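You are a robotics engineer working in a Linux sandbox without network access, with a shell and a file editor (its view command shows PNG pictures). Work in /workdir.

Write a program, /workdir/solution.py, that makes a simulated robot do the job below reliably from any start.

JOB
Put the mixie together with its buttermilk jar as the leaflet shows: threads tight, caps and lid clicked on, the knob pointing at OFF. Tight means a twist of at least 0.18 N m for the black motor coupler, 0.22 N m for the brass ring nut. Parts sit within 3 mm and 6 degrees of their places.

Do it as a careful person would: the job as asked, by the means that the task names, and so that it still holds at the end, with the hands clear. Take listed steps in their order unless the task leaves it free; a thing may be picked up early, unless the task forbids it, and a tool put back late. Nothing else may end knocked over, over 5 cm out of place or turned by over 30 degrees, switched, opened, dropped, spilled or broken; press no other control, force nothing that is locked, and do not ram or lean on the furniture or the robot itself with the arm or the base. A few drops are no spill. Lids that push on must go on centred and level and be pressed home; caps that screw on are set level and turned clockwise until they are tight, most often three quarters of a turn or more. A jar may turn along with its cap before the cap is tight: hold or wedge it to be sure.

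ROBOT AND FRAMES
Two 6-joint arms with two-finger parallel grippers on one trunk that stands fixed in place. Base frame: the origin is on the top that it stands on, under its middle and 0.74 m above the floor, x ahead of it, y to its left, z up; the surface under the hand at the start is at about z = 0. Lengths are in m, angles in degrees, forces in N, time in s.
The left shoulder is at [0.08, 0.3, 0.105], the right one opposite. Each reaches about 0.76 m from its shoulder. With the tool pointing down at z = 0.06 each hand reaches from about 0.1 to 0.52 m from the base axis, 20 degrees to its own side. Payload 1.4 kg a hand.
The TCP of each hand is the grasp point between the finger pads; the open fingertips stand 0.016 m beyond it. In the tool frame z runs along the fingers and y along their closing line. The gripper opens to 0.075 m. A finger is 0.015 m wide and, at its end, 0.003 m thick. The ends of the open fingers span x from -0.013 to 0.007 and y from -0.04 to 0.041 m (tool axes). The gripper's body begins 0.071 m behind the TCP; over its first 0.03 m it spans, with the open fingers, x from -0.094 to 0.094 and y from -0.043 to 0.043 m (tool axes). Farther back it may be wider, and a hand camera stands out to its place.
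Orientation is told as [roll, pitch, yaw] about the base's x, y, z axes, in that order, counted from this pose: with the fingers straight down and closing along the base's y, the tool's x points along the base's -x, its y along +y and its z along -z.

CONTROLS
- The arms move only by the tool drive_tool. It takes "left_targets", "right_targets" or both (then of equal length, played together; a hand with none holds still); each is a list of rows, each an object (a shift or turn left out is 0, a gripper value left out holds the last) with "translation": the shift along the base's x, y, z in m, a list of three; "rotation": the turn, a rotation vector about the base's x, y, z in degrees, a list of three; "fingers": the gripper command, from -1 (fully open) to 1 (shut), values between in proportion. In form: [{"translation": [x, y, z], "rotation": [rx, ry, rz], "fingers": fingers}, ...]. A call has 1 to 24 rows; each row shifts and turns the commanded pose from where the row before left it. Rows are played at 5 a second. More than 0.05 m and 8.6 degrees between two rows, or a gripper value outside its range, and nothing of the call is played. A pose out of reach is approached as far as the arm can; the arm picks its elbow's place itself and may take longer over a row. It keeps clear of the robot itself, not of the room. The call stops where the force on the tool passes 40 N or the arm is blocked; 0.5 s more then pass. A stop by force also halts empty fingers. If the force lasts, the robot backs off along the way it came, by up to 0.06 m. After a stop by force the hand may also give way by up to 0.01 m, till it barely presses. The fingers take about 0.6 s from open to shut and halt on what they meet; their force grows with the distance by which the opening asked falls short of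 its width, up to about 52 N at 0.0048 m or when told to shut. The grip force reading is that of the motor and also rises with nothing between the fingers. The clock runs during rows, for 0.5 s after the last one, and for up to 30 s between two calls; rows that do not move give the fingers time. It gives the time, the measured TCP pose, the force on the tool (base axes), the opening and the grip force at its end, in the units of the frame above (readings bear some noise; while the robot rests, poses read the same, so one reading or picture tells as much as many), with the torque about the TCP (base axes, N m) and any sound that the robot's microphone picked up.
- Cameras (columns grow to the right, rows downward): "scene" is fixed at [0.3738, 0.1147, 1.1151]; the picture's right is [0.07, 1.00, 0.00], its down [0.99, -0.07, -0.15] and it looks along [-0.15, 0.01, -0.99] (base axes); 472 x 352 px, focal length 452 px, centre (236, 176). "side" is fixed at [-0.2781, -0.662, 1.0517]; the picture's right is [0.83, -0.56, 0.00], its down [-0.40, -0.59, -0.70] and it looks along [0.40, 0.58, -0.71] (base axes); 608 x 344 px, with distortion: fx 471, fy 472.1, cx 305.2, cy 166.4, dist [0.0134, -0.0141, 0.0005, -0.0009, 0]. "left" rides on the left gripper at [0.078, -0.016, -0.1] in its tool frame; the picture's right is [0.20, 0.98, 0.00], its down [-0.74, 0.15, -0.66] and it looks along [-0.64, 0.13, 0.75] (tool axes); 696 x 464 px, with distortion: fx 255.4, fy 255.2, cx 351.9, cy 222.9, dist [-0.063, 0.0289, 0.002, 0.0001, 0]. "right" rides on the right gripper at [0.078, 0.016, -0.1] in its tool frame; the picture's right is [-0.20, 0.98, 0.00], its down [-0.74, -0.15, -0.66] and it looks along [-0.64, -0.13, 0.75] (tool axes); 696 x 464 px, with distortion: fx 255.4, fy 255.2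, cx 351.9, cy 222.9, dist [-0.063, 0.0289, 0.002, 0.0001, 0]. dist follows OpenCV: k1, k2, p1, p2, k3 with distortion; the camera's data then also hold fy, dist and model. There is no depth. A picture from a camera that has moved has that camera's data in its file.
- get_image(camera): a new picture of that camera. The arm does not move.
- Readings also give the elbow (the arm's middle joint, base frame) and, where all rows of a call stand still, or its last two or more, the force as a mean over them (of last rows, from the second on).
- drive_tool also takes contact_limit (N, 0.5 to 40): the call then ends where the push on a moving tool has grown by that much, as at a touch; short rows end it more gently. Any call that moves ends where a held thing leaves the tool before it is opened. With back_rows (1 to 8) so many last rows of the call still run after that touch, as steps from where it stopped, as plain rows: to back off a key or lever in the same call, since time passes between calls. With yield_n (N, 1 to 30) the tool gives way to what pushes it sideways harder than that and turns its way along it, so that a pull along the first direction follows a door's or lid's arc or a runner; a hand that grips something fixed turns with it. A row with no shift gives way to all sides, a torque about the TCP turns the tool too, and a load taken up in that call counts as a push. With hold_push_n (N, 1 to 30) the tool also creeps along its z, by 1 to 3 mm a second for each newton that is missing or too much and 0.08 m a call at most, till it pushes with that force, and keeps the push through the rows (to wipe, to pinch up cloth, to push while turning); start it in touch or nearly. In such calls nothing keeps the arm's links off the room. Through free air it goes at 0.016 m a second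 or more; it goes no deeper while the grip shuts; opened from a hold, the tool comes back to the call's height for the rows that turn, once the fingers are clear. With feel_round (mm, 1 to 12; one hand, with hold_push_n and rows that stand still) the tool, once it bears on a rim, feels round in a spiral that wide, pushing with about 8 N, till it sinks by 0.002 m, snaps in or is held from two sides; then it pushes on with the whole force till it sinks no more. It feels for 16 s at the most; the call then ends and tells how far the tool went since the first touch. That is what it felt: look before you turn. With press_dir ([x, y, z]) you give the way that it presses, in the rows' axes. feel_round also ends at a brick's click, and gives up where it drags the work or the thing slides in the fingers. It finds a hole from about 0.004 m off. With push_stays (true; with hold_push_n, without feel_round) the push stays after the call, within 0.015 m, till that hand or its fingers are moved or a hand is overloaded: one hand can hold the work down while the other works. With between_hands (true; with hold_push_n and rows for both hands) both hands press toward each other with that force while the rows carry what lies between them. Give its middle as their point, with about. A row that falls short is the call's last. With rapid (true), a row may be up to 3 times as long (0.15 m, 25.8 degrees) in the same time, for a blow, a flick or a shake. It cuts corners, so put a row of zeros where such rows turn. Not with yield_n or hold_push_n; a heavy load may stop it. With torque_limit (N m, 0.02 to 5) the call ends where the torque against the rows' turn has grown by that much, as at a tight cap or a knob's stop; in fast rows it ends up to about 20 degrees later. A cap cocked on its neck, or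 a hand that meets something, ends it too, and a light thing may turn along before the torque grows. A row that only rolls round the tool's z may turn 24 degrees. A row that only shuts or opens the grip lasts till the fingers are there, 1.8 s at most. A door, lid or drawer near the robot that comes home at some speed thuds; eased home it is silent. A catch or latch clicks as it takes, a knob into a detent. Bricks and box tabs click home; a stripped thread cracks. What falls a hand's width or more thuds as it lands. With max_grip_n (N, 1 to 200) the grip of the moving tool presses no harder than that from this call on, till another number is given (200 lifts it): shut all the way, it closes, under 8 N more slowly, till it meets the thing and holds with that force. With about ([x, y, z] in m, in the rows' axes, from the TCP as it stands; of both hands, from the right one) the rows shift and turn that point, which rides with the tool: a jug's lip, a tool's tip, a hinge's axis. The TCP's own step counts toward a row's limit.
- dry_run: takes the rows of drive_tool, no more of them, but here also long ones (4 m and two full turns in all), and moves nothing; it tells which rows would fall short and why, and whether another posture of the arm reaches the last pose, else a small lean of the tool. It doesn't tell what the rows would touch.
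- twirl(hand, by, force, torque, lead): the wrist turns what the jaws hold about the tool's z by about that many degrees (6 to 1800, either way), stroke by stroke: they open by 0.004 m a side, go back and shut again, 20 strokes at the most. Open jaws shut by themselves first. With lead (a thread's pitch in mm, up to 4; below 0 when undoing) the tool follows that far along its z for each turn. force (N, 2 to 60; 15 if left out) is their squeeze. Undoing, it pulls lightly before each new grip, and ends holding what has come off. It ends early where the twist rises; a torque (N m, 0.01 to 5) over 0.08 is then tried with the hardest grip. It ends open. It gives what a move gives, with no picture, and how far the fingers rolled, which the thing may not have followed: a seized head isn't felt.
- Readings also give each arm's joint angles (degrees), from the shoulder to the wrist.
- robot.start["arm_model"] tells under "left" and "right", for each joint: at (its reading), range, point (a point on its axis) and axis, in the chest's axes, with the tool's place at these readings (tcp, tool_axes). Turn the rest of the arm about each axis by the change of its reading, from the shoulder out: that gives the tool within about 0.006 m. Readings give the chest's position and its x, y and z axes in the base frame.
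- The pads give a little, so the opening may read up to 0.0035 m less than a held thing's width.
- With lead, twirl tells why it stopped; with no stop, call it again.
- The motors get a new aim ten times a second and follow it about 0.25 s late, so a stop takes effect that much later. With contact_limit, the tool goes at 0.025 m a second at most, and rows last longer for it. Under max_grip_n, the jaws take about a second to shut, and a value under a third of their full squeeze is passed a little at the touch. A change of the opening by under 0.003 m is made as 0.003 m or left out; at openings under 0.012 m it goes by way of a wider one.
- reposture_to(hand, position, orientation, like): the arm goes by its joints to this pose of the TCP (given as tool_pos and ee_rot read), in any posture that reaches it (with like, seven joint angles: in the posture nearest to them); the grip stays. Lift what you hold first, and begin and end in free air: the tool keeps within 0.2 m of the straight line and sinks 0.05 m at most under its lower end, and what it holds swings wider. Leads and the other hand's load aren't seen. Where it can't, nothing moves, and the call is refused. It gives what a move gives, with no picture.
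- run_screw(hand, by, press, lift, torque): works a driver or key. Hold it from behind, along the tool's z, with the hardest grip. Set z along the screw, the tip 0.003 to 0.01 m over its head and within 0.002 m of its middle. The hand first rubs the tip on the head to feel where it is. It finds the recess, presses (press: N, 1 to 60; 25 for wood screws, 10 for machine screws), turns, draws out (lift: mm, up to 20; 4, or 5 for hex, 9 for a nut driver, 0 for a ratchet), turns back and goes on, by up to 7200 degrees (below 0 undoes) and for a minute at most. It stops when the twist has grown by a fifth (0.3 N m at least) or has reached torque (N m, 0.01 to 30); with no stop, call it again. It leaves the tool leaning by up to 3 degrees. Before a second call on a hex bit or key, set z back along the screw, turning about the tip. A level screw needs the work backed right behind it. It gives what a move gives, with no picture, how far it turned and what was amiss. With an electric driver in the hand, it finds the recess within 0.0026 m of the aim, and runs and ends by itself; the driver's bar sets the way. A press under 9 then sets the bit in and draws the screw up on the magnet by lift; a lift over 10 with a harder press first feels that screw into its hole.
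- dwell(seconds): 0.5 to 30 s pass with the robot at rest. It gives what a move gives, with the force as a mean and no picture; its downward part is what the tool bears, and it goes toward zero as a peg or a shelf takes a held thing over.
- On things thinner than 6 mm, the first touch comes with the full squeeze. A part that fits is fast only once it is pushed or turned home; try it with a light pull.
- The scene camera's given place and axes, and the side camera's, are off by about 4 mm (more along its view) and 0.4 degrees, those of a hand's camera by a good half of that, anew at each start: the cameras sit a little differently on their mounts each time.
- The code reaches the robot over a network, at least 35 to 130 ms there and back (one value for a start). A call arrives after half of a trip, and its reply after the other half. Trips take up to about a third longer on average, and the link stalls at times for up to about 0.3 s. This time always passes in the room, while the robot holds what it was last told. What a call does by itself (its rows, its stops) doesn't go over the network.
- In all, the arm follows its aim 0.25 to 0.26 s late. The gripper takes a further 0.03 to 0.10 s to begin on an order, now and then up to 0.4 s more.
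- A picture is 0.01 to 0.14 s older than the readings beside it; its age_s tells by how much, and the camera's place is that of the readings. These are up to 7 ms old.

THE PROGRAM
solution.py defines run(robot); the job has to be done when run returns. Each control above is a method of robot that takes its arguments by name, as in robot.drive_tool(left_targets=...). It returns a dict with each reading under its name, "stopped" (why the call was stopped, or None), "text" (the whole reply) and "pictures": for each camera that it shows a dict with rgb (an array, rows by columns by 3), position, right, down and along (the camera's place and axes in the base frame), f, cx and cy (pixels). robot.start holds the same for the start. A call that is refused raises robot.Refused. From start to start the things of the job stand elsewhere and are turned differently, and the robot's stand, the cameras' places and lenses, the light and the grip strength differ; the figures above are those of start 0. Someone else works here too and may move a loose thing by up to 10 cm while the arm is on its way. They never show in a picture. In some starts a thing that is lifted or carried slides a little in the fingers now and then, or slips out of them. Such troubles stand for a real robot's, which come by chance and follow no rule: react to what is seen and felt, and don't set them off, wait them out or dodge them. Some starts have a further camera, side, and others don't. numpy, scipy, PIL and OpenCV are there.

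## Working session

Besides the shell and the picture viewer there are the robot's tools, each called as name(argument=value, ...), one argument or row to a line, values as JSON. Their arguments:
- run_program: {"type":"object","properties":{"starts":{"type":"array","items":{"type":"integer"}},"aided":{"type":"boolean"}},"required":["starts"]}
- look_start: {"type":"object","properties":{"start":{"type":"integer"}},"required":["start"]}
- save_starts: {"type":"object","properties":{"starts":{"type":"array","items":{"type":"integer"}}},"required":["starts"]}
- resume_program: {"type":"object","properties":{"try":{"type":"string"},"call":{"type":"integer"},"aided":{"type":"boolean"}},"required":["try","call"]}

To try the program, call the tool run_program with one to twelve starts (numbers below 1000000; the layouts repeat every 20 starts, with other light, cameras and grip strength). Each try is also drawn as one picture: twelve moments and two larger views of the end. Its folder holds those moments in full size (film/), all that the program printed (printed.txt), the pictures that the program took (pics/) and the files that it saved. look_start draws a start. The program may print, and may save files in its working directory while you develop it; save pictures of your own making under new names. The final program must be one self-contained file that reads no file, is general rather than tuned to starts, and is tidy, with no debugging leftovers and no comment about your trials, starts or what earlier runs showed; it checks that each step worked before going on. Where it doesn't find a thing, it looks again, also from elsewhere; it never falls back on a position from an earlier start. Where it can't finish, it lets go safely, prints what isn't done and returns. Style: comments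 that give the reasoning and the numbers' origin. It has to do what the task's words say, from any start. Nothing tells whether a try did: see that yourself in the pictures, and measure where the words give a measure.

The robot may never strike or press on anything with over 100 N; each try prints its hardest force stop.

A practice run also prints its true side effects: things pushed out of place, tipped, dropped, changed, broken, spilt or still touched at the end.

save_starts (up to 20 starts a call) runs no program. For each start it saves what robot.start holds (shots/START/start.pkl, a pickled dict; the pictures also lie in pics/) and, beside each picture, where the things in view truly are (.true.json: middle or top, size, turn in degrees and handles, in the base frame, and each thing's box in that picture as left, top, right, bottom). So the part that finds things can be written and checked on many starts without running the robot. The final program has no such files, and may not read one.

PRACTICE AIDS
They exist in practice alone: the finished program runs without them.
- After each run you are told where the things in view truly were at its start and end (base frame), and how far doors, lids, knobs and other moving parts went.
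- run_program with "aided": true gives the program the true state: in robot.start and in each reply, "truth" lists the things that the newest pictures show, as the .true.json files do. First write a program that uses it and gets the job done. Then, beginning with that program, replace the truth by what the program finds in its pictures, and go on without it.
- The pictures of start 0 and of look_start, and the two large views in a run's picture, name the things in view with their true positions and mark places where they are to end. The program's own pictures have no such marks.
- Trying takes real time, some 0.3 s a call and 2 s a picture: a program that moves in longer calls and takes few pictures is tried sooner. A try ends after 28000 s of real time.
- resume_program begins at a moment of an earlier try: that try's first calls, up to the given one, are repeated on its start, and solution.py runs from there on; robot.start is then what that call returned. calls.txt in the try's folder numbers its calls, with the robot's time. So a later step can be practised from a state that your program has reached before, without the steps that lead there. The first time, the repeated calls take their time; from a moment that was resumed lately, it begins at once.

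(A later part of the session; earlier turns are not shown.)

```bash
cd /workdir && sed -n 520,1010p solution.py
```

```text
                frame = pose @ offset
                eye = frame.inv()(camera.p)
                if not isinstance(shape, Convex):
                    points, tangents, _ = shape.edges(eye, 2.5 * np.linalg.norm(eye) / picture.focal[0])
                    rows.append(np.c_[frame(points), tangents @ frame.R.T, np.full(len(points), k)])
        rows = np.vstack(rows)
        rows = rows[picture.inside(camera.inv()(rows[:, :3]), margin)]
        for solid in solids:
            # Keep 1.5 mm away from the outline of another body, whose own edge would mislead.
            own = rows[:, 6] == (bodies.index(solid) if solid in bodies else -1)
            hidden = solid.hides(camera.p, rows[:, :3], 1.5 * MM)
            hidden[own] = solid.name != 'finger' and solid.hides(camera.p, rows[own, :3], 0.0)
            rows = rows[~hidden]
        groups = [(body, rows[rows[:, 6] == k]) for k, body in enumerate(bodies)]
        return [Outline(body, picture, r[:, :3], r[:, 3:6]) for body, r in groups if len(r) >= 10]

    def search(self, outlines):
        """Sample the present uncertainty for the state that lays the outlines on edges."""
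        G = np.vstack([o.G for o in outlines])
        pixels = block_diag(*[np.linalg.qr(o.flow.reshape(-1, 6) / np.sqrt(len(o.uv)), mode='r') for o in outlines])
        values, vectors = np.linalg.eigh(pixels @ G @ self.P @ G.T @ pixels.T)
        wide = values > 1.0
        if not wide.any():
            return np.zeros(len(self.P))
        modes = self.P @ G.T @ pixels.T @ vectors[:, wide] / np.sqrt(values[wide])
        nudges = (G @ modes).reshape(len(outlines), 6, -1)
        best = np.zeros((1, wide.sum()))
        cov = np.eye(wide.sum())
        for count in (2500, 1000, 600, 400, 400, 400) if values.max() > 9 else (400, 300, 200):
            tries = best[self.random.integers(len(best), size=count)]
            tries = np.vstack([best, tries + self.random.normal(size=tries.shape) @ np.linalg.cholesky(cov).T])
            score = sum(np.sqrt(len(o.uv)) * o.score(tries @ n.T) for o, n in zip(outlines, nudges))
            order = np.argsort(0.04 * (tries ** 2).sum(1) - score)
            best = tries[order[:6]]
            cov = 0.4 * np.atleast_2d(np.cov(tries[order[:25]].T)) + np.diag(0.2 / values[wide])
        return modes @ best[0]

    def fit(self, pictures, bodies, solids):
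        """Correct the state by these pictures; tells how well each body's outline agrees (0 to 1)."""
        def outlines(skip=()):
            return [o for p in pictures for o in self.outlines(p, bodies + p.fingers, solids)
                    if (o.body, o.picture) not in skip]

        seen = outlines()
        if not seen:
            return {}
        moved = self.search(seen)
        self.correct(moved)
        agreement, poor = {}, []
        for reach in (4, 2.5, 2):
            seen = outlines(poor)
            if reach == 2:
                agreement = {(o.body, o.picture): (o.agreement(), len(o.uv)) for o in seen}
                poor = [key for key, (a, _) in agreement.items() if a < 0.3]
                seen = [o for o in seen if (o.body, o.picture) not in poor]
            if not seen:
                self.correct(-moved)
                return {}
            edges = [(np.einsum('ni,nij->nj', o.normal, o.flow),) + o.measure(reach) for o in seen]
            step = np.zeros(len(self.P))
            for _ in range(3):
                H, z, noise = [], [], []
                for o, (A, distance, weight) in zip(seen, edges):
                    w = np.sqrt(weight / (1 + ((distance - A @ (o.G @ step)) / (0.3 * reach)) ** 2))
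                    Q, S = np.linalg.qr(A * w[:, None])
                    H.append(S @ o.G)
                    z.append(Q.T @ (w * distance))
                    noise.append(0.8 * np.eye(6) + S @ o.floor @ S.T)
                H = np.vstack(H)
                K = np.linalg.solve(H @ self.P @ H.T + block_diag(*noise), H @ self.P).T
                step = K @ (np.hstack(z) + H @ moved) - moved
            self.correct(step)
            moved = moved + step
        self.shrink(K, H)
        result = {}
        for (body, _), pair in agreement.items():
            result.setdefault(body.name, []).append(pair)
        return {name: float(np.average([a for a, _ in v], weights=[n for _, n in v])) for name, v in result.items()}


# ---------------------------------------------------------------- finding a part anew

class Tint:
    """A colour as two ratios that shade leaves alone, and its range of brightness."""

    def __init__(self, red, yellow, darkest, brightest, gloss=0.0):
        self.ratios, self.darkest, self.brightest = np.array([red, yellow]), darkest, brightest
        self.width = 0.2 + 0.19 * np.hypot(red, yellow) + gloss  # colour casts shift each ratio by up to 0.15

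    def likeness(self, rgb):
        colour = rgb @ OPPONENT
        light = colour[..., 0]
        off = (((colour[..., 1:] / (light[..., None] + 10) - self.ratios) / self.width) ** 2).sum(-1)
        off += (np.log((light + 1) / (np.clip(light, self.darkest, self.brightest) + 1)) / 0.3) ** 2
        return 1 / (1 + off ** 2)


RED, BLACK, DARK = Tint(0.72, 0.3, 25, 120), Tint(-0.02, -0.02, 0, 55), Tint(-0.02, -0.02, 0, 80)
DEEP_RED, WHITE, STEEL = Tint(0.95, 0.4, 25, 120), Tint(-0.01, 0.05, 85, 255), Tint(0, 0.03, 30, 255)
# Each part's colour, and radius and height (mm) of a circle on its upper face that shows it.
FACES = {
    'motor': (RED, 51, 114), 'shield': (Tint(-0.04, -0.04, 65, 200), 12, 8.5), 'coupler': (BLACK, 12, 19.5),
    'spindle': (Tint(0.01, 0.1, 70, 255), 11, 15.5), 'foot': (BLACK, 34, 45), 'jar': (STEEL, 52, 64),
    'seal': (Tint(0.84, 0.5, 35, 170), 20, 5.5), 'nut': (Tint(0.22, 0.65, 35, 200), 18, 11.5),
    'spacer': (Tint(0.47, 0.71, 45, 200), 7, 8.5), 'whipper': (STEEL, 18, 4), 'lid': (WHITE, 42, 14),
    'cap': (Tint(-0.31, -0.66, 25, 170), 5, 17.5), 'stopper': (Tint(0.66, 0.3, 25, 120, 0.08), 8, 21.5),
    'knob': (WHITE, 12, 18.5)}


def patch(xs, ys, z):
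    return np.array([(x, y, z) for x in xs for y in ys], float)


# Coloured places (mm) that tell how a part is turned: the panel, the lugs, the handle, the pointer.
MARKS = {'motor': (DEEP_RED, patch((-134, -122, -104), np.linspace(-36, 36, 9), PANEL_Z + 0.5)),
         'foot': (BLACK, thrice(patch((51, 53), (-4, -2, 0, 2, 4), 9))),
         'jar': (BLACK, patch((-4, 0, 4), (-70, -76, -82, -88), 55)),
         'knob': (RED, np.array([(4, 1, 18.5), (4, -1, 18.5), (6, 0, 18.5), (8, 0, 18.5), (10, 0, 18.5)]))}
HANDLE = np.vstack([patch((-3, 0, 3), (-64, -70, -76, -82), 48.7)]  # places inside it, for views from the side
                   + [patch((-3, 0, 3), [-93], z) for z in (14, 21, 28, 35)])


def colour_at(picture, tint, points, solids):
    """How like `tint` the picture is at these points, and which of them can be seen."""
    camera = picture.camera.pose()
    q = camera.inv()(points)
    seen = picture.inside(q, 2)
    for solid in solids:  # a dark finger's edge would pass for a mark
        seen[seen] = ~solid.hides(camera.p, points[seen], 3 * MM * (solid.name == 'finger'))
    return tint.likeness(picture.sample(picture.project(q))) * seen, seen


def likely_places(picture, name, level, solids):
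    """Where an upright part on this level would show its colour and its outline, best first."""
    camera, (tint, radius, height), shape = picture.camera.pose(), FACES[name], SHAPES[name][0]
    cell = 1.5 * MM  # the grid covers the table from the trunk to just short of the leaflet, whose drawings mislead
    xs, ys = (np.arange(max(c - 0.33, low), min(c + 0.33, high), cell)
              for c, low, high in zip(camera.p, (0.03, -0.7), (0.515, 0.7)))
    grid = np.stack([*np.meshgrid(xs, ys), np.full((len(ys), len(xs)), level)], -1)
    like, seen = colour_at(picture, tint, grid + height * MM * Z, [])

    def round_about(image, r):
        n = int(round(r / cell))
        kernel = cv2.circle(np.zeros((2 * n + 1, 2 * n + 1), np.float32), (n, n), n, 1)
        return cv2.filter2D(image.astype(np.float32), -1, kernel / kernel.sum(), borderType=cv2.BORDER_CONSTANT)

    within, outside = round_about(like, radius * MM), round_about(like, shape.rz[:, 0].max() + 7 * MM)
    places = grid[(within > 0.45) & (within > outside + 0.08)]
    places = places[::1 + len(places) // 20000]
    offset = camera.p - places
    distance = np.hypot(offset[:, 0], offset[:, 1])
    band, score = (np.arctan2(distance, offset[:, 2]) / 0.1).astype(int), np.zeros(len(places))
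    for k in np.unique(band):
        points, tangents, _ = shape.edges(eye := np.array([np.tan(0.1 * k + 0.05), 0, 1]) * offset[0, 2], 2 * MM)
        pick = np.flatnonzero(~shape.hides(eye, points))
        pick = pick[np.linspace(0, len(pick) - 1, 40).astype(int)]
        facing = rot(np.arctan2(offset[band == k, 1:2], offset[band == k, :1]) * Z).transpose(0, 2, 1)
        a, b = (picture.project(camera.inv()(places[band == k, None] + p[pick] @ facing))
                for p in (points, points + MM * tangents))
        score[band == k] = picture.edge_strength(a, (b - a)[..., ::-1] * [-1, 1]).mean(1)
    order = np.argsort(-score)
    places = places[order[score[order] > 0.2]]
    for solid in solids:
        places = places[~solid.hides(camera.p, places + height * MM * Z, 0.0)]
    while len(places):
        yield places[0]
        places = places[np.linalg.norm(places - places[0], axis=1) > 12 * MM]


def turn_of(picture, body, solids):
    """By how many degrees the body has to be turned to bring its mark onto that in the picture."""
    tint, points = MARKS[body.name]
    angles = np.arange(-180, 180, 1.5)
    like, seen = colour_at(picture, tint, body.pose()(points * MM @ rot(np.radians(-angles)[:, None] * Z)), solids)
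    score = like.sum(1) / np.maximum(seen.sum(1), len(points) / (3 if body.name == 'foot' else 1.2))
    k = score.argmax()
    if score[k] < 0.25 + np.percentile(score, 30):
        return None
    off = wrap(angles - angles[k])
    return angles[k] + np.average(off, weights=np.maximum(score - 0.7 * score[k], 0) * (np.abs(off) < 40))


def sightings(picture, name, level, solids, count=3):
    """Poses at which the part may stand in this picture, each with its agreement from 0 to 1."""
    found = []
    for place in itertools.islice(likely_places(picture, name, level, solids), count):
        scratch, view = Belief(), copy.copy(picture)
        view.camera, view.fingers = Body(scratch, 'camera', [], None, picture.camera.pose(), spread(0, 0)), []
        body = Body(scratch, name, SHAPES[name][:1], None, Pose(None, place), spread(2, [1.5, 1.5, 0]))
        sight = np.r_[place - view.camera.pose().p, 0, 0, 0]
        scratch.P[body.index, body.index] += 0.04 ** 2 * np.outer(sight, sight)  # heights are unsure
        agreement = scratch.fit([view], [body], solids + [body]).get(name, 0)
        tint, radius, height = FACES[name]
        like, seen = colour_at(view, tint, body.pose()(ring_of(radius, height, 24)[None] * MM), solids)
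        if name in MARKS:
            angle = turn_of(view, body, solids + [body])
            if angle is None:
                continue
            body.local = body.local @ Pose(turn(Z, angle))
        # A short piece of outline fits on many things.
        whole, shown = (sum(len(o.uv) for o in scratch.outlines(view, [body], hiding + [body], margin))
                        for hiding, margin in (([], -999), (solids, 5)))
        found.append((agreement * min(1, like.mean() / 0.6) * min(1, 0.4 + shown / max(whole, 1)), body.pose()))
    return sorted(found, key=lambda f: -f[0])


# ---------------------------------------------------------------- the arms

DOWN = np.diag([-1.0, 1.0, -1.0])  # the tool's axes at roll, pitch and yaw zero
FULL_GAP = 75 * MM
# Fitted to calibration pictures: how far each joint gives per N m of weight, and half its play.
SAG = np.radians([0, 0.06, 0.08, 0.22, 0.35, 0.35])
PLAY = np.radians([0.12, 0.04, 0.04, 0, 0.04, 0])
STIFFNESS = np.array([80, 80, 80, 10, 10, 10.0])  # N m for each radian that a joint lags its command
ELBOW = 2
WRIST = 3  # the joint that pitches the hand; its range ends where the tool would stand upright high up


class Failed(Exception):
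    """A step did not work."""


def hand_at(tip, yaw, lean):
    """Tool pose with the fingertips at `tip`, pointing `lean` degrees off the vertical toward `yaw`.

    The closing line stays level, so the pads lie flat on an upright part at any lean.
    """
    R = turn(Z, yaw) @ turn(Y, -lean) @ DOWN
    return Pose(R, tip - R @ TIP)


class Arm:
    """Kinematics and error model of one arm. `pose()` is where the tool truly is."""

    def __init__(self, belief, start, side):
        self.belief, self.side, self.sign = belief, side, 1 if side == 'left' else -1
        model = start['arm_model'][side]
        chest = Pose(np.array(start['chest axes']).T, start['chest position'])
        self.used = [i for i, axis in enumerate(model['axis']) if any(axis)]
        self.axes = unit(np.array(model['axis'])[self.used]) @ chest.R.T
        self.points = chest(np.array(model['point'])[self.used])
        self.q0 = np.radians(model['at'])[self.used]
        self.tool0 = chest @ Pose(rot(rotvec(np.array(model['tool_axes']).T)), model['tcp'])
        self.limits = np.radians(np.array(model['range'])[self.used] + [1.5, -1.5])
        self.limits[ELBOW, 0] = np.radians(24)  # rows fall short before the elbow is straight
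        # Errors: joint zeros, sag, joint scale, a passing rest that fades as the arm moves, and
        # the seat of each joint on the link before it.
        self.passing = np.radians([0.07, 0.05, 0.05, 0.06, 0.08, 0.08])
        sd = np.r_[np.radians([0.5, 0.6, 0.6, 1.8, 1.5, 2.8]), np.radians([0.001, 0.02, 0.02, 0.1, 0.1, 0.1]),
                   [0.003] * 6, self.passing, spread([5, 2.5, 1.5], 0.25), np.tile(spread(0.8, 0.12), 5)]
        self.errors = np.zeros(len(sd))
        self.index = belief.add(self, sd)
        self.q, self.slack, self.cache = self.q0, np.zeros(6), None
        self.gap, self.shut, self.held, self.held_gap, self.trim = FULL_GAP, False, None, 0.0, np.zeros(6)
        self.command = self.read = self.tool_reading(start)
        self.mount = self.read.inv() @ Picture(start['pictures'][side]).given
        self.camera = Body(belief, 'camera', [], self, self.mount, spread(2.3, 0.15))
        self.hand = Body(belief, 'hand', HAND, self, Pose(), spread(0, 0))
        self.fingers = [Body(belief, 'finger', finger_shapes(s), self, Pose(), spread(0, 0)) for s in (1, -1)]
        self.take(start)

    def tool_reading(self, reply):
        R = Rotation.from_euler('xyz', reply[self.side + '_ee_rot'], degrees=True).as_matrix()
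        return Pose(R @ DOWN, reply[self.side + '_tool_pos'])

    def take(self, reply):
        self.gap = reply[self.side + '_finger_gap']
        self.force = np.array(reply[self.side + '_wrist_force'])
        self.torque = np.array(reply[self.side + '_ft_torque'])
        for finger, s in zip(self.fingers, (1, -1)):
            finger.local = Pose(None, Y * s * self.gap / 2)
        self.arrive(self.tool_reading(reply), np.radians(reply[self.side + '_joint angles'])[self.used])

    def arrive(self, read, near):
        q = self.solve(read, near, lambda q: (self.nominal(q), self.twists(q)))
        fade = np.exp(-np.abs(q - self.q).sum() / np.radians(25) - 0.03)
        self.slack, self.q, self.read, self.cache = self.slack_at(q), q, read, None
        i = np.arange(18, 24) + self.index.start
        self.errors[18:24] *= fade
        self.belief.P[i] *= fade
        self.belief.P[:, i] *= fade
        self.belief.P[i, i] += (1 - fade ** 2) * self.passing ** 2

    def rest(self, trust):
        """Where the command stands can't be read; on average it is where the empty tool comes to rest."""
        self.command = self.command.nudged(trust * self.read.minus(self.command))

    def slack_at(self, q):
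        return np.clip(self.slack + 0.5 * (q - self.q), -PLAY, PLAY)

    def links(self, q):
        """Rigid motion (R, t) of each link away from its place in the arm model; q may be a batch."""
        R, t, out = np.broadcast_to(np.eye(3), q.shape[:-1] + (3, 3)), 0.0, []
        for j, (axis, point) in enumerate(zip(self.axes, self.points)):
            K, a = skew(axis), (q[..., j] - self.q0[j])[..., None, None]
            following = R @ (np.eye(3) + np.sin(a) * K + (1 - np.cos(a)) * (K @ K))
            R, t = following, t + (R - following) @ point
            out.append((R, t))
        return out

    def nominal(self, q):
        return Pose(*self.links(q)[-1]) @ self.tool0

    def joints(self, q):
        links = self.links(q)
        return (np.array([R @ a for (R, _), a in zip(links, self.axes)]),
                np.array([R @ p + t for (R, t), p in zip(links, self.points)]),
                links[-1][0] @ self.tool0.p + links[-1][1], [np.eye(3)] + [R for R, _ in links[:-1]])

    def twists(self, q):
        axes, points, tcp, _ = self.joints(q)
        return np.c_[np.cross(axes, tcp - points), axes].T

    def model(self, q):
        """The true tool pose at these joint readings, and how it changes with the errors."""
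        axes, p, tcp, seats = self.joints(q)
        twists = np.c_[np.cross(axes, tcp - p), axes].T
        # Rough masses (kg) beyond each joint; the sag figures were fitted with the same ones.
        mass = np.array([0, 1.5, 1.0, 0.45, 0.4, 0.78])
        middles = np.array([p[0], (p[1] + p[2]) / 2, (p[2] + p[3]) / 2, p[4], p[5], 0.65 * p[5] + 0.35 * tcp])
        torque = np.array([np.cross(mass[j:] @ (middles[j:] - p[j]), -9.81 * Z) @ axes[j] for j in range(6)])
        zero, sag, scale, passing = self.errors[:24].reshape(4, 6)
        seating = np.hstack([lever(R, point, tcp) for R, point in zip(seats, p)])
        bent = q + zero + (SAG + sag) * torque + scale * (q - self.q0) + passing - self.slack_at(q)
        return (self.nominal(bent).nudged(seating @ self.errors[24:]),
                np.c_[twists, twists * torque, twists * (q - self.q0), twists, seating])

    def state(self):
        self.cache = self.cache or self.model(self.q)
        return self.cache

    def pose(self):
        return self.state()[0]

    def tip(self):
        return self.pose()(TIP)

    def jacobian(self, point):
        J = np.zeros((6, len(self.belief.P)))
        J[:, self.index] = lever(np.eye(3), self.pose().p, point) @ self.state()[1]
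        return J

    def correct(self, d):
        self.errors, self.cache = self.errors + d, None

    @staticmethod
    def solve(target, q, model):
        for _ in range(40):
            pose, J = model(q)
            miss = target.minus(pose)
            if np.abs(miss).max() < 2e-5:
                break
            step = np.linalg.solve(J[:, :6].T @ J[:, :6] + 1e-6 * np.eye(6), J[:, :6].T @ miss)
            q = q + step / max(1.0, np.abs(step).max() / 0.4)
        return q

    def reach(self, target):
        """Joint readings that put the tool truly at `target`, or None."""
        q = np.radians([0, 15, 90, 60, 90, 0])
        q[0] = np.radians(self.bearing(target.p)) * self.axes[0, 2]
        q = self.solve(target, q, lambda q: (self.nominal(q), self.twists(q)))
        if np.abs(target.minus(self.nominal(q))).max() > 1e-3 or self.beyond(q) > 0.1:
            return None
        q = self.solve(target, q, self.model)
        return q if self.beyond(q) <= 0 else None

    def lean_to(self, target):
        """Joint readings for `target`, leaning the tool outward about its tip as far as is needed."""
        axis = turn(Z, self.bearing(target.p))[:, 1]
        for extra in range(0, 45, 2):
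            q = self.reach(target.turned(turn(axis, -extra), target(TIP)))
            if q is not None:
                return q
        raise Failed(f'a pose is out of the {self.side} arm\'s reach')

    def aim(self, target, force=(0, 0, 0), point=TIP):
        """The command that puts the tool truly at `target` while that point of it exerts this force."""
        q = self.solve(target.nudged(self.trim), self.q, self.model)
        if self.beyond(q) > max(self.beyond(self.q), 0) + np.radians(5):
            raise Failed(f'a pose is out of the {self.side} arm\'s reach')
        twists, limits = self.twists(q), (self.limits + np.radians([-1.2, 1.2])).T
        limits[0, ELBOW] = min(limits[0, ELBOW], self.q[ELBOW])
        lag = (twists[:3] - skew(target.R @ point) @ twists[3:]).T / STIFFNESS[:, None]
        wanted = np.clip(q, *limits) + lag @ force
        # What the wrist can't give at the end of its range is made up by slanting the force outward.
        level = lag[WRIST] * [1, 1, 0]
        wanted += lag @ level * (np.clip(wanted, *limits) - wanted)[WRIST] / (level @ level)
        return self.nominal(np.clip(wanted, *limits))

    def strength(self, q):
        """The hardest downward push (N) of the fingertips that slants by no more than 1 in 5."""
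        way = self.twists(q)[:3, WRIST]
        spare = STIFFNESS[WRIST] * (self.limits[WRIST, 1] + np.radians(1.2) - q[WRIST])
        return spare / max(-way[2] - 0.2 * np.hypot(*way[:2]), 1e-3)

    def beyond(self, q):
        return np.maximum(self.limits[:, 0] - q, q - self.limits[:, 1]).max(-1)

    def bearing(self, point):
        return heading(point - self.points[0])

    def balls(self, q, gap=None, as_read=False):
        """Middles (for a batch of q) and radii of balls that cover the arm and what it holds."""
        half, eye = (self.gap if gap is None else gap) / 2 / MM, self.mount.p / MM + [10, 0, -10]
        hand = [(-44, 0, -110, 36), (-44, 0, -155, 36), (*eye, 20), (45, eye[1] / 2, -112, 14)]
        for s in (1, -1):
            hand += [(-78, s * 28, -77, 22), (-10, s * 28, -77, 22)]
            hand += [(x, s * (half + y), z, r) for x, y, z, r in (
                (1, 0, 10, 6), (-5, 0, -2, 10), (-10, 2, -20, 15), (-4, 10, -52, 15), (-38, 8, -38, 15),
                (-75, 10, -64, 16))]
        hand = np.array(hand) * MM
        if self.held:
            radius, height = size_of(self.held.name)
            rim = np.vstack([ring_of(max(radius - 0.01, 0), z, 6) for z in (0.005, height - 0.005)]
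                            + [offset.p for _, offset in self.held.shapes[2:]])
            hand = np.vstack([hand, np.c_[self.held.local(rim), np.full(len(rim), 0.011)]])
        # The joints' zeros and the shoulder's shift account for all but about 4 mm of the arm's error.
        errors = self.errors * (not as_read)
        links, p = self.links(q + errors[:6]), self.points
        groups = [(1, [(p[1] + p[2]) / 2, p[2]], [0.045, 0.055]), (2, np.linspace(p[2], p[3], 5)[1:], [0.042] * 4),
                  (3, [p[4]], [0.054]), (4, [p[5]], [0.038]), (5, self.tool0(hand[:, :3]), hand[:, 3])]
        middles = [np.array(c) @ np.swapaxes(links[j][0], -1, -2) + links[j][1][..., None, :] for j, c, _ in groups]
        return np.concatenate(middles, -2) + errors[24:27], np.hstack([r for _, _, r in groups])


# ---------------------------------------------------------------- moving and looking

ROOM = 25 * MM  # kept free round a travelling arm; it trails and sags by up to 10 mm
SHYNESS = 8 * MM  # by dry runs, the robot stops its arms about this far short of each other
TRUNK = [(0, 0, 2.0, 0.025), (0, 0, 0.13, 0.038), (0, 0, 0.09, 0.052)]  # a pole on a foot, sized by dry runs
# Height and its leeway: the motor stands on the table, two parts sit on pegs, the others on a tray's floor.
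LEVELS = dict.fromkeys(SHAPES, (4 * MM, 3 * MM))
LEVELS.update(motor=(0, 0.3 * MM), seal=(9 * MM, 5 * MM), spacer=(9 * MM, 5 * MM))
# How well the outline of a part that is in its place agrees with a picture.
USUAL = dict.fromkeys(SHAPES, 0.8)
USUAL.update(jar=0.55, foot=0.62, motor=0.7, spindle=0.72, whipper=0.72, cap=0.72, lid=0.72)


def room_at(spot, posts):
    return (np.hypot(*(posts[:, :2] - spot[:2]).T) - posts[:, 3]).min()


class Missing(Failed):
    def __init__(self, name, why='is not where it was'):
        super().__init__(f'the {name} {why}')
        self.name = name


class Bench:
    """The robot and the things round it: safe moves, and looks that keep the belief right."""

    def __init__(self, robot):
        self.robot = robot
        self.belief = Belief()
        self.left, self.right = self.arms = [Arm(self.belief, robot.start, side) for side in ('left', 'right')]
        self.parts, self.pictures, self.agreement, self.clicks = {}, [], {}, 0
        self.trust = dict.fromkeys(SHAPES, 0.0)  # quality of the best sighting at the place believed; 1 is usual

    def other(self, arm):
        return self.right if arm is self.left else self.left

    def listen(self, reply):
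        """A catch snaps as it takes, and pops if it comes undone again."""
        heard = reply['text'].partition('heard:')[2].partition('\n')[0]
        self.clicks += heard.count('snap') + heard.count('click') - heard.count('pop')
        return reply

    @property
    def clicked(self):
        return self.clicks > 0

    # ---- looking

    def snap(self, arm):
        reply = self.listen(self.robot.get_image(camera=arm.side))
        return Picture(reply['pictures'][arm.side], arm.camera, arm.fingers)

    def solids(self):
        return list(self.parts.values()) + [body for arm in self.arms for body in [arm.hand] + arm.fingers]

    def look(self, arms, name, doubt=None):
        """Take pictures and correct the belief by the parts nearby.

        With `doubt`, the named part may have jumped by that much; that is believed only where it
        explains the pictures clearly better.
        """
        self.pictures = [self.snap(arm) for arm in arms]
        before = self.belief.snapshot()
        best = self.refit(name).get(name, 1) + 0.07, self.agreement, self.belief.snapshot()
        for scale in () if doubt is None else (1, 2.5):
            if scale == 1 or best[0] < 0.8 * USUAL[name]:
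```

```bash
cd /workdir && sed -n 1010,1500p solution.py
```

```text
            if scale == 1 or best[0] < 0.8 * USUAL[name]:
                self.belief.restore(before)
                self.parts[name].loosen(scale * doubt)
                if self.refit(name).get(name, 0) > best[0]:
                    best = self.agreement[name], self.agreement, self.belief.snapshot()
        self.agreement = best[1]
        self.belief.restore(best[2])

    def refit(self, first):
        near = [part for name, part in sorted(self.parts.items(), key=lambda item: item[0] != first)
                if min(np.linalg.norm(part.pose().p - p.camera.pose().p) for p in self.pictures) < 0.38]
        self.agreement = self.belief.fit(self.pictures, near, self.solids())
        return self.agreement

    def seek_turn(self, name):
        """Try a part at every turn in the last pictures; on a round one, only small marks show which is right."""
        part, marks = self.parts[name], copy.copy(self.parts[name])
        part.shapes, marks.shapes = part.shapes[:1], part.shapes[1:]
        tint, points = {**MARKS, 'jar': (DARK, HANDLE), 'foot': (DARK, MARKS['foot'][1])}[name]
        if name == 'jar':  # the nut also sets it level
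            part.loosen(spread(0.5, [1, 1, 0]))
            self.refit(name)
        up = part.local.R[:, 2]
        scores = dict.fromkeys(np.arange(-180, 180, 0.75), 0.0)  # about two pixels apart
        for angle, picture in itertools.product(scores, self.pictures):
            marks.local = part.local @ Pose(turn(Z, angle))
            like, seen = colour_at(picture, tint, marks.pose()(points * MM)[None], self.solids())
            for o in self.belief.outlines(picture, [marks], self.solids() + [marks]) if like.sum() > 1 else ():
                scores[angle] += (o.agreement() * like.sum() / seen.sum() - 0.15) * len(o.uv)
        chance = 10 if part.parent else 5  # edge points that may agree by accident; fewer on a plain tray
        angle = max(scores, key=lambda angle: scores[angle] - chance * np.sqrt(abs(angle) / 180))
        part.shapes, part.local = part.shapes + marks.shapes, part.local @ Pose(turn(Z, angle))
        self.belief.P[part.index, part.index][3:, 3:] += np.outer(up, up) * np.radians(0.7) ** 2
        self.refit(name)

    def loose(self):
        return [name for name, part in self.parts.items() if part.parent is None]

    def scan(self, picture, names, within=np.inf):
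        """Seek these parts by their looks alone, no farther than `within` from their last places."""
        camera = picture.camera
        solids = [solid for solid in self.solids() if solid.name not in names]
        found = []
        for name in names:
            level, leeway = LEVELS[name]
            for agreement, pose in sightings(picture, name, level, solids):
                J = camera.jacobian(pose.p)[2]
                off = (pose.p[2] - level) ** 2 / (leeway ** 2 + J @ self.belief.P @ J + (4 * MM) ** 2)
                if name not in self.parts or apart(pose.p, self.parts[name].pose().p) < within:
                    found.append((agreement / USUAL[name] - 0.03 * off, name, camera.pose().inv() @ pose))
        seen = []
        for quality, name, relative in sorted(found, key=lambda f: -f[0]):
            # A peg or a corner of the motor can look like a part: the better sighting keeps a name or a place.
            pose = camera.pose() @ relative
            rivals = [n for n in self.loose()
                      if n != name and room_at(pose.p, self.posts_of(n)) < 0.6 * size_of(name)[0]]
            if name in seen or quality < max([0.72] + [self.trust[n] for n in rivals]):
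                continue
            if not self.recognise(name, camera, pose):
                if quality < self.trust[name]:
                    continue
                self.adopt(name, camera, relative)
            self.trust.update(dict.fromkeys(rivals, 0.0), **{name: max(quality, self.trust[name])})
            seen.append(name)
        return seen

    def recognise(self, name, camera, pose):
        """Take in a sighting if the arm's errors explain it; they don't if the part has been moved."""
        part = self.parts.get(name)
        if part is None or part.parent is not None:
            return False
        H = (part.jacobian(pose.p) - camera.jacobian(pose.p))[:3]
        sight = pose.p - camera.pose().p
        noise = (2 * MM) ** 2 * np.eye(3) + 0.04 ** 2 * np.outer(sight, sight)
        miss = pose.p - part.pose().p
        if miss @ np.linalg.solve(H @ self.belief.P @ H.T + noise, miss) > 20:
            return False
        self.belief.update(H, miss, noise)
        return True

    def adopt(self, name, camera, relative):
        """Start afresh with a part that stands upright where this camera sees it."""
        if name not in self.parts:
            self.parts[name] = Body(self.belief, name, SHAPES[name], None, Pose(), spread(0, 0))
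        part, sight = self.parts[name], np.r_[relative.p, 0, 0, 0]
        part.reset(camera, relative, spread(1.5, 5))
        self.belief.P[part.index, part.index] += 0.05 ** 2 * np.outer(sight, sight)
        part.attach(None)
        level, leeway = LEVELS[name]
        upright = Pose(swing(part.local.R[:, 2], Z) @ part.local.R, [*part.local.p[:2], level])
        part.expect(upright, spread([999, 999, leeway / MM], [0.3, 0.3, 999]))

    # ---- free room

    def posts_of(self, name):
        """Upright cylinders (x, y, top, radius) that cover a part."""
        posts = np.array(POSTS[name]) * MM
        return np.c_[self.parts[name].pose()(posts[:, :3]), posts[:, 3]]

    def posts(self, ignore=()):
        """The same for the robot's trunk and shoulders and all that stands on the table."""
        own = TRUNK + [(*arm.points[0][:2], 0.14, 0.055) for arm in self.arms]
        return np.vstack(own + [self.posts_of(name) for name, part in self.parts.items()
                                if name not in ignore and part.parent not in self.arms])

    def clearance(self, arm, q, posts, others=None, table=True, **shape):
        """Free room round the arm for a batch of joint readings; `others` lists postures of the other arm."""
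        c, r = arm.balls(q, **shape)
        side = np.hypot(c[..., :1] - posts[:, 0], c[..., 1:2] - posts[:, 1]) - posts[:, 3]
        over = c[..., 2:] - posts[:, 2]
        free = (np.hypot(np.maximum(side, 0), np.maximum(over, 0)) + np.minimum(np.maximum(side, over), 0)).min(-1)
        # The leaflet leans on the wall beyond the trays.
        free = np.minimum(free, 0.87 * (0.555 - c[..., 0]) + 0.49 * np.minimum(c[..., 2], 0.25))
        if table:
            free = np.minimum(free, c[..., 2])
        # The robot keeps its arms apart by their readings, so they need room both as they are and as they are read.
        others = [self.other(arm).q] if others is None else others
        for as_read in (False, True) if others else ():
            c = arm.balls(q, as_read=as_read, **shape)[0]
            for oc, orad in (self.other(arm).balls(posture, as_read=as_read) for posture in others):
                between = np.sqrt(np.maximum((c * c).sum(-1)[..., None] + (oc * oc).sum(-1) - 2 * c @ oc.T, 0))
                free = np.minimum(free, (between - orad).min(-1) - SHYNESS)
        return (free - r).min(-1)

    def minimise(self, cost, start, sd, count, rounds):
        """Random search that narrows down round its best tries."""
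        best = np.array([start])
        for k in range(rounds):
            tries = best[self.belief.random.integers(len(best), size=count)]
            if k < 2:
                tries = tries + self.belief.random.normal(size=tries.shape) * sd / (1 + k)
            else:
                a, b = (best[self.belief.random.integers(len(best), size=count)] for _ in range(2))
                tries = tries + 0.6 * (a - b) + self.belief.random.normal(size=tries.shape) * sd * 0.7 ** (k + 2)
            tries = np.concatenate([best, tries])
            best = tries[np.argsort(cost(tries))[:count // 8]]
        return best[0]

    def route(self, arm, goal, gap):
        """Joint readings along a way to `goal` that keeps clear of everything with the fingers `gap` apart."""
        posts = self.posts()
        ends = np.array([arm.q, goal])
        f = np.linspace(0, 1, 25)[:, None]
        blend = np.hstack([(1 - f) ** 3, 3 * f * (1 - f) ** 2, 3 * f * f * (1 - f), f ** 3])
        at_ends = self.clearance(arm, ends, posts, gap=gap) - 2 * MM
        tips = [arm.nominal(q).p for q in ends]

        def paths(vias):
            q = blend[:, [0, 3]] @ ends + blend[:, 1:3] @ vias
            return np.clip(q, np.minimum(arm.limits[:, 0], arm.q), np.maximum(arm.limits[:, 1], arm.q))

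        def lack(q):
            R, t = arm.links(q)[-1]
            tcp = R @ arm.tool0.p + t
            wanted = np.minimum(*(c + 0.3 * np.linalg.norm(tcp - p, axis=-1) for c, p in zip(at_ends, tips)))
            return np.maximum(np.minimum(wanted, ROOM) - self.clearance(arm, q, posts, gap=gap), 0)

        def cost(vias):
            q = paths(vias)
            return np.linalg.norm(np.diff(q, axis=1), axis=-1).sum(1) + 60 * lack(q).sum(1)

        vias = np.linspace(*ends, 4)[1:3]
        for width in (1, 1.6, 2.5):
            if lack(paths(vias)).max() > (0 if width == 1 else 4 * MM):
                vias = self.minimise(cost, vias, width * np.radians([10, 20, 20, 25, 8, 8]), 48, 7)
        if lack(paths(vias)).max() > 15 * MM:
            raise Failed(f'no clear way for the {arm.side} arm')
        return paths(vias)

    # ---- moving

    def play(self, arm, rows, **options):
        reply = self.listen(self.robot.drive_tool(**{arm.side + '_targets': rows}, **options))
        for each in self.arms:
            each.take(reply)
        return reply

    def drive(self, arm, readings, gap=None, still=2, step=30 * MM, **options):
        """Command the tool through these poses, given as they would be read.

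        Two still rows at the end let the soft joints settle to about 1 mm.
        """
        rows = []
        for pose in readings:
            d = pose.minus(arm.command)
            n = int(max(np.linalg.norm(d[:3]) / step, np.linalg.norm(d[3:]) / np.radians(8.4))) + 1
            rows += [{'translation': (d[:3] / n).tolist(), 'rotation': np.degrees(d[3:] / n).tolist()}] * n
            arm.command = pose
        rows += [{'translation': [0, 0, 0]}] * still
        if gap is not None:
            rows[0] = dict(rows[0], fingers=float(np.clip(1 - 2 * gap / FULL_GAP, -1, 1)))
            arm.shut = gap == 0
        for first in range(0, len(rows), 24):
            reply = self.play(arm, rows[first:first + 24], **options)
            fell_short = 'out of reach' in reply['text']  # also said where the arm would meet the robot itself
            if reply['stopped'] or fell_short:
                arm.command = arm.read
            if arm.held and arm.gap < max(0.4 * arm.held_gap, arm.held_gap - 8 * MM):
                self.lose(arm)
            if fell_short:
                raise Failed(f'the {arm.side} arm fell short of a pose')
            if reply['stopped']:
                if 'torque_limit' not in options:
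                    raise Failed(f'the {arm.side} arm was stopped: {reply["stopped"]}')
                break
        return reply

    def lose(self, arm):
        part, arm.held = arm.held, None
        part.reset(None, Pose(None, part.pose().p * [1, 1, 0]), spread(0, 0))
        raise Missing(part.name, 'slipped out of the fingers')

    def slide(self, arm, targets, **options):
        """Straight moves through true tool poses."""
        return self.drive(arm, [arm.aim(target) for target in targets], **options)

    def hoist(self, arm, pose, rises, **options):
        """Move straight up or down through these heights over `pose`."""
        return self.slide(arm, [arm.model(arm.lean_to(pose.shifted(r * Z)))[0] for r in rises], **options)

    def headroom(self, arm, pose, least, **shape):
        """How far over `pose` the hand and its load are clear of the things round them."""
        rises, free = least + 0.01 * np.arange(10), np.full(10, -np.inf)
        with suppress(Failed):  # the arm's reach may end before that
            for k, rise in enumerate(rises):
                free[k] = self.clearance(arm, arm.lean_to(pose.shifted(rise * Z)), self.posts(), [], **shape)
                if free[k] > 0.8 * ROOM:
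                    break
        return rises[np.argmax(free > min(free.max() - 4 * MM, 0.8 * ROOM))]

    def rise(self, arm, least):
        start, way = arm.pose(), []
        with suppress(Failed):  # as far as the arm reaches
            for height in ladder(0, self.headroom(arm, start, least)):
                way.append(arm.model(arm.lean_to(start.shifted(height * Z)))[0])
        self.slide(arm, way)
        if way and arm.tip()[2] < way[-1](TIP)[2] - 16 * MM:
            self.slide(arm, [arm.pose()])
            raise Failed(f'the {arm.side} hand is caught')

    def park(self, arm):
        self.travel(arm, arm.lean_to(hand_at(np.array([0.25, arm.sign * 0.52, 0.2]), arm.sign * 50, 20)))

    def make_way(self, arm, q):
        """Park the other arm if it stands near the way to these joint readings, or to a place above them."""
        up = np.linalg.pinv(arm.twists(q)[:3]) @ Z
        ways = [np.linspace(arm.q, q + rise * up, 6)[2:] for rise in (0, 0.08)]
        if self.clearance(arm, np.vstack(ways), self.posts()[:1], table=False).min() < 1.4 * ROOM:
            self.park(self.other(arm))

    def travel(self, arm, q, gap=None):
        """Go to these joint readings, round whatever is in the way."""
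        arm.trim = np.zeros(6)
        for _ in range(3):
            poses = [arm.read]
            way = [arm.nominal(k) for k in self.route(arm, q, gap)]
            for pose, following in zip(way[1:], way[2:]):
                d = following.minus(poses[-1])
                if np.linalg.norm(d[:3]) > 30 * MM or np.linalg.norm(d[3:]) > np.radians(8.4):
                    poses.append(pose)
            self.drive(arm, poses[1:] + way[-1:], gap)
            miss = arm.read.minus(arm.command)
            if np.linalg.norm(miss[:3]) < 12 * MM and np.linalg.norm(miss[3:]) < np.radians(4):
                # Friction and load account for up to 4 mm; more means that the command is not where it was reckoned.
                arm.rest(max(0 if arm.held else 0.2, 1 - 4 * MM / max(np.linalg.norm(miss[:3]), MM)))
                return
            arm.command = arm.read
        raise Failed(f'the {arm.side} arm does not get to where it is sent')

    def settle(self, arm, target, within, point=TIP, approach=None, hop=8 * MM):
        """In free air, work a point of the tool onto its place.

        Each try comes down from above, so that the joints' friction acts as it will on the way further down.
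        """
        descent = [target.shifted(share * hop * Z) for share in (1, 0.62, 0.31, 0)]
        for way in [approach or descent] + [descent] * 4:
            self.slide(arm, way, step=15 * MM)
            shift = target(point) - arm.pose()(point)
            twist = target.minus(arm.pose())[3:]
            if np.linalg.norm(shift + arm.trim[:3]) > 14 * MM:
                raise Failed(f'something is in the {arm.side} hand\'s way')
            good = np.linalg.norm(shift * [1, 1, 0.6]) < within and np.linalg.norm(twist) < np.radians(1)
            arm.trim += (0.3 if good else 0.85) * np.r_[shift - np.cross(twist, target.R @ point), twist]
            if good:
                break

    def viewpoint(self, arm, target, eye, others=None):
        """Joint readings that put the camera near `eye` with `target` in view beside the open fingers."""
        posts = self.posts()
        camera = arm.tool0 @ arm.mount

        def cost(q):
            R, t = arm.links(q)[-1]
            p = R @ camera.p + t
            seen = unit(np.einsum('ki,kij->kj', target - p, R @ camera.R))
            across, down = np.arctan2(seen[:, :2], seen[:, 2:]).T
            view = ((p - eye) ** 2).sum(1) / 0.025 ** 2 + (across / 0.4) ** 4 + ((down + 0.46) / 0.06) ** 2
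            # A good view is worth a few millimetres of room, but no more.
            lack = np.maximum(ROOM + 8 * MM - self.clearance(arm, q, posts, others, gap=FULL_GAP), 0) / MM
            return (view + lack + 5 * np.maximum(lack - 8, 0) + 300 * np.maximum(arm.beyond(q) + 0.03, 0)
                    + 0.3 * ((q - arm.q) ** 2).sum(1))

        return self.minimise(cost, arm.q, np.radians([30, 30, 30, 40, 30, 60]), 320, 22)


# ---------------------------------------------------------------- the leaflet

class Step:
    """One picture of the leaflet. Lengths are given in mm, as measured on the parts.

    fit: 'loose' drops into place, 'thread' is screwed, 'tight' is pushed on, 'snap' also clicks.
    base, seat: the part that this one is centred on, and its place in that part's frame.
    entry: how far over its seat it first meets its guide; rest: where it stops if merely set down;
    clear: from where up it is free of everything.
    width, depth: the size between the pads, and how far over the part's bottom the fingers end.
    squeeze: grip force in N. leans: the range of tool leans that leaves the hand room.
    repeat: the turn after which the part looks the same again (0: any).
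    span: the gap at which both fingertips stand on the part's top, to press it.
    """

    def __init__(self, fit, base, seat, entry, rest, clear, width, depth, squeeze, leans=(8, 36), repeat=0, span=5):
        self.fit, self.base, self.squeeze, self.leans, self.repeat = fit, base, squeeze, leans, repeat
        self.seat = (np.array(seat) if np.ndim(seat) else seat * Z) * MM
        self.entry, self.rest, self.clear, self.width, self.depth = np.array([entry, rest, clear, width, depth]) * MM
        self.span = span * MM
        self.push = {'loose': 12, 'thread': 4}.get(fit, 24)  # N at the most; beyond that the pads slide down the part


STEPS = {
    'shield': Step('loose', 'motor', 100, 17, 0, 17, 37.8, 1.5, 20),
    'coupler': Step('thread', 'motor', 108, 9, 4, 9, 32, 6, 25),
    'spindle': Step('loose', 'motor', 119, 8, 0, 8, 8, 24, 30),
    'foot': Step('loose', 'motor', 100, 54, 0, 94, 28.4, 47, 50, repeat=120),
    'seal': Step('tight', 'foot', 43, 22, 20, 52, 51.8, 0, 40),
    'jar': Step('loose', 'foot', 48.7, 15.3, 0, 46, 3, 48, 50, repeat=360),
    'nut': Step('thread', 'foot', 52, 13, 6, 65, 43.6, 4, 25, (16, 20)),
    'spacer': Step('loose', 'spindle', 46.5, 29.5, 0, 52, 20, 1.5, 20, (18, 30)),
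    'whipper': Step('loose', 'spindle', 54.5, 21.5, 0, 44, 17.6, 5, 25, (18, 32)),
    'cap': Step('snap', 'spindle', 66.5, 9.5, 2, 32, 22, 3, 45, (20, 40)),
    'lid': Step('snap', 'jar', 62, 6, 2, 6, 36, 17, 50, (20, 40), span=24.5),
    'stopper': Step('snap', 'lid', 19.5, 8, 2, 8, 31.8, 9.5, 45, (20, 40)),
    'knob': Step('snap', 'motor', (KNOB_X, 0, PANEL_Z), 10, 2.5, 10, 36, 4, 45, repeat=360),
}
JAR_SLOPE = 9.5  # degrees by which the jar's wall widens upward
TRAY_LEAN = 38  # beyond this lean the hand's camera would come down on a tray's rim
SIDES = (0, 0, 60, -60, 0, 95, -95, 30)  # from which side each new try at a step prefers to take the part
SURE = 0.88  # nineteen in twenty true sightings are better than this
SLIP = spread([2.5, 0.2, 2.5], [0.5, 5, 0.5])  # between the pads a part can slide and swivel
NUDGE = spread([1.5, 1.5, 3], 2.5)  # a part that is let go may sink and settle


def tool_yaw(pose):
    return wrap(heading(pose.R[:, 1]) - 90)


def grips(name, yaw, lean):
    """Tool poses in the part's frame. The jar is too wide, and is taken by its wall, away from the handle."""
    # A leaning fingertip dips by its 6 mm half width.
    grip = hand_at(Z * (STEPS[name].depth + (1 + 6 * np.sin(np.radians(lean))) * MM), yaw, lean)
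    if name != 'jar':
        return [grip]
    ahead, aside = turn(Z, yaw)[:, :2].T
    return [grip.turned(turn(ahead, -s * JAR_SLOPE), grip(TIP)).shifted(s * 55.5 * MM * aside)
            for s in (1, -1) if angle_between(s * aside, -Y) > 20]


# ---------------------------------------------------------------- finding, taking and setting down

class Handling(Bench):
    def __init__(self, robot):
        super().__init__(robot)
        self.homes, self.attempt = {}, 0

    def outlooks(self, everywhere):
        """Postures from which the hands' cameras overlook the table, 30 mm over the highest loose thing."""
        views = [(0.38, 0.42, 0), (0.23, 0.44, 0), (0.25, 0.27, -45), (0.37, 0.16, 0), (0.24, 0.1, 0)]
        if everywhere:
            views += [(0.2, 0.15, -100), (0.22, 0.46, 100), (0.42, 0.3, -70), (0.42, 0.3, 70), (0.3, 0.3, 0)]
        for arm in self.arms:
            for x, y, yaw in views:
                yield arm, arm.lean_to(hand_at(np.array([x, arm.sign * y, 0.15]), arm.sign * yaw, 0))

    def look_from(self, arm, q, names):
        self.make_way(arm, q)
        self.travel(arm, q, None if arm.held else FULL_GAP)
        self.pictures, self.agreement = [self.snap(arm)], {}
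        self.scan(self.pictures[0], names)
        self.refit('motor')

    def survey(self):
        for arm in self.arms:
            self.hoist(arm, arm.pose(), [0.15 - arm.tip()[2]])
        for arm, q in self.outlooks(False):
            self.look_from(arm, q, list(SHAPES))
        for name in SHAPES:
            if self.trust[name] < SURE:
                self.find(name)
        self.homes = {name: self.parts[name].pose().p for name in STEPS}

    def find(self, name):
        """Seek a part that is not where it was: in the last pictures, then from elsewhere."""
        last = self.parts[name].pose().p if name in self.parts else np.zeros(3)
        views = [(arm, arm.q) for arm in self.arms if apart(arm.tip(), last) < 0.2]
        views += sorted(self.outlooks(True), key=lambda v: apart(v[0].nominal(v[1]).p, last) + bool(v[0].held))
        self.trust[name] = 0.0
        for arm, q in views:
            if self.trust[name] < SURE + 0.03 * self.attempt and self.clearance(arm, q, self.posts(), []) > ROOM / 2:
                self.look_from(arm, q, [name])
        if not self.trust[name]:
            raise Missing(name, 'is nowhere to be seen')

    def watch(self, arms, name, doubt=None):
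        """Look, follow up the things that were moved, and give up the present move if it depends on one."""
        self.look(arms, name, doubt)
        needed = [name, 'motor']
        strays = {n: self.parts[n].pose().p for n in self.loose()
                  if self.agreement.get(n, 1) < (0.55 if n in needed else 0.3) * USUAL[n]}
        unseen = list(strays)
        self.trust.update({n: 0.0 if n in strays else max(self.trust[n], self.agreement.get(n, 0) / USUAL[n])
                           for n in self.loose()})
        for picture in self.pictures:
            found = self.scan(picture, unseen, 0.14)
            unseen = [n for n in unseen if n not in found]
        if len(unseen) < len(strays):
            self.refit(name)
        for n in needed:
            if n in strays and apart(strays[n], self.parts[n].pose().p) > 5 * MM:
                raise Failed(f'the {n} was moved')
        for n in needed[:1 + (apart(arms[0].tip(), self.parts['motor'].pose().p) < 0.03)]:
            if self.agreement.get(n, 1) < 0.3 * USUAL[n]:
                raise Missing(n)

    def plan(self, arm, name, pose, goals, leans, cramped, push=0):
        """Cost and pose of the easiest grip on the part at `pose` that also reaches `goals(grip)`.

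        Where the first goal is `cramped`, the hand's room is checked there as well.
        """
        mounted = pose.p[2] > 0.09
        posts = self.posts(self.parts if mounted else [name])
        gap = STEPS[name].width + 12 * MM
        best, found = np.inf, None
        liked = SIDES[self.attempt]
        for lean in range(leans[0], min(leans[1], 90 if mounted else TRAY_LEAN) + 1, 2):
            for off in sorted(range(-105, 106, 15), key=abs):
                for grip in grips(name, arm.bearing(pose.p) + off - heading(pose.R[:, 0]), lean):
                    ends = goals(grip)
                    askew = wrap(tool_yaw(ends[0]) - arm.bearing(ends[0].p))
                    cost = lean / 4 + ((off - liked) / 60) ** 2 + (askew / 30) ** 2
                    qs = []
                    for target in ends + [(pose @ grip).shifted((0.012 if mounted else 0.03) * Z), pose @ grip]:
                        qs.append(arm.reach(target) if cost < best else None)
                        # Near full stretch, a few millimetres more take many degrees of the elbow.
                        if qs[-1] is None or arm.beyond(qs[-1]) > -np.radians(2) or qs[-1][ELBOW] < np.radians(35):
                            break
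                    else:
                        free = self.clearance(arm, np.array(qs[-2:] + qs[:cramped]), posts, [], table=False, gap=gap)
                        cost += np.maximum(15 - free / MM, 0).sum() / 3 + 0.4 * max(push - arm.strength(qs[0]), 0)
                        if free.min() > 2 * MM and cost < best:
                            best, found = cost, grip
        return best, found

    def opening(self, name):
        """The gap that frees a part. Round the nut, the jar leaves the fingers next to no room."""
        mounted = self.parts[name].pose().p[2] > 0.035
        return STEPS[name].width + (16 if not mounted else 5 if name == 'nut' else 10) * MM

    def clamp(self, arm, name):
        step = STEPS[name]
        self.drive(arm, [], gap=0, still=4, max_grip_n=step.squeeze)
        if not max(step.width - 7 * MM, 0.7 * MM) < arm.gap < step.width + 3 * MM:
            self.drive(arm, [], gap=self.opening(name), still=4)
            raise Failed(f'the fingers do not close on the {name}')

    def take(self, arm, name, grip):
        step, part, gap = STEPS[name], self.parts[name], self.opening(name)
        top = size_of(name)[1] - step.depth
        hover = self.headroom(arm, part.pose() @ grip, top + 0.03, gap=gap)
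        self.make_way(arm, arm.lean_to(part.pose() @ grip))
        self.travel(arm, arm.lean_to((part.pose() @ grip).shifted(hover * Z)), gap)
        self.watch([arm], name, NUDGE)
        if part.parent is None and name not in self.agreement:
            raise Missing(name, 'is out of sight')
        self.hoist(arm, part.pose() @ grip, ladder(hover, top + 7 * MM, 20 * MM))
        arm.rest(0.3)
        self.watch([arm], name)
        self.settle(arm, (part.pose() @ grip).shifted(4 * MM * Z), 3 * MM)
        self.watch([arm], name)
        self.grasp(arm, name, grip)

    def grasp(self, arm, name, grip):
        part = self.parts[name]
```

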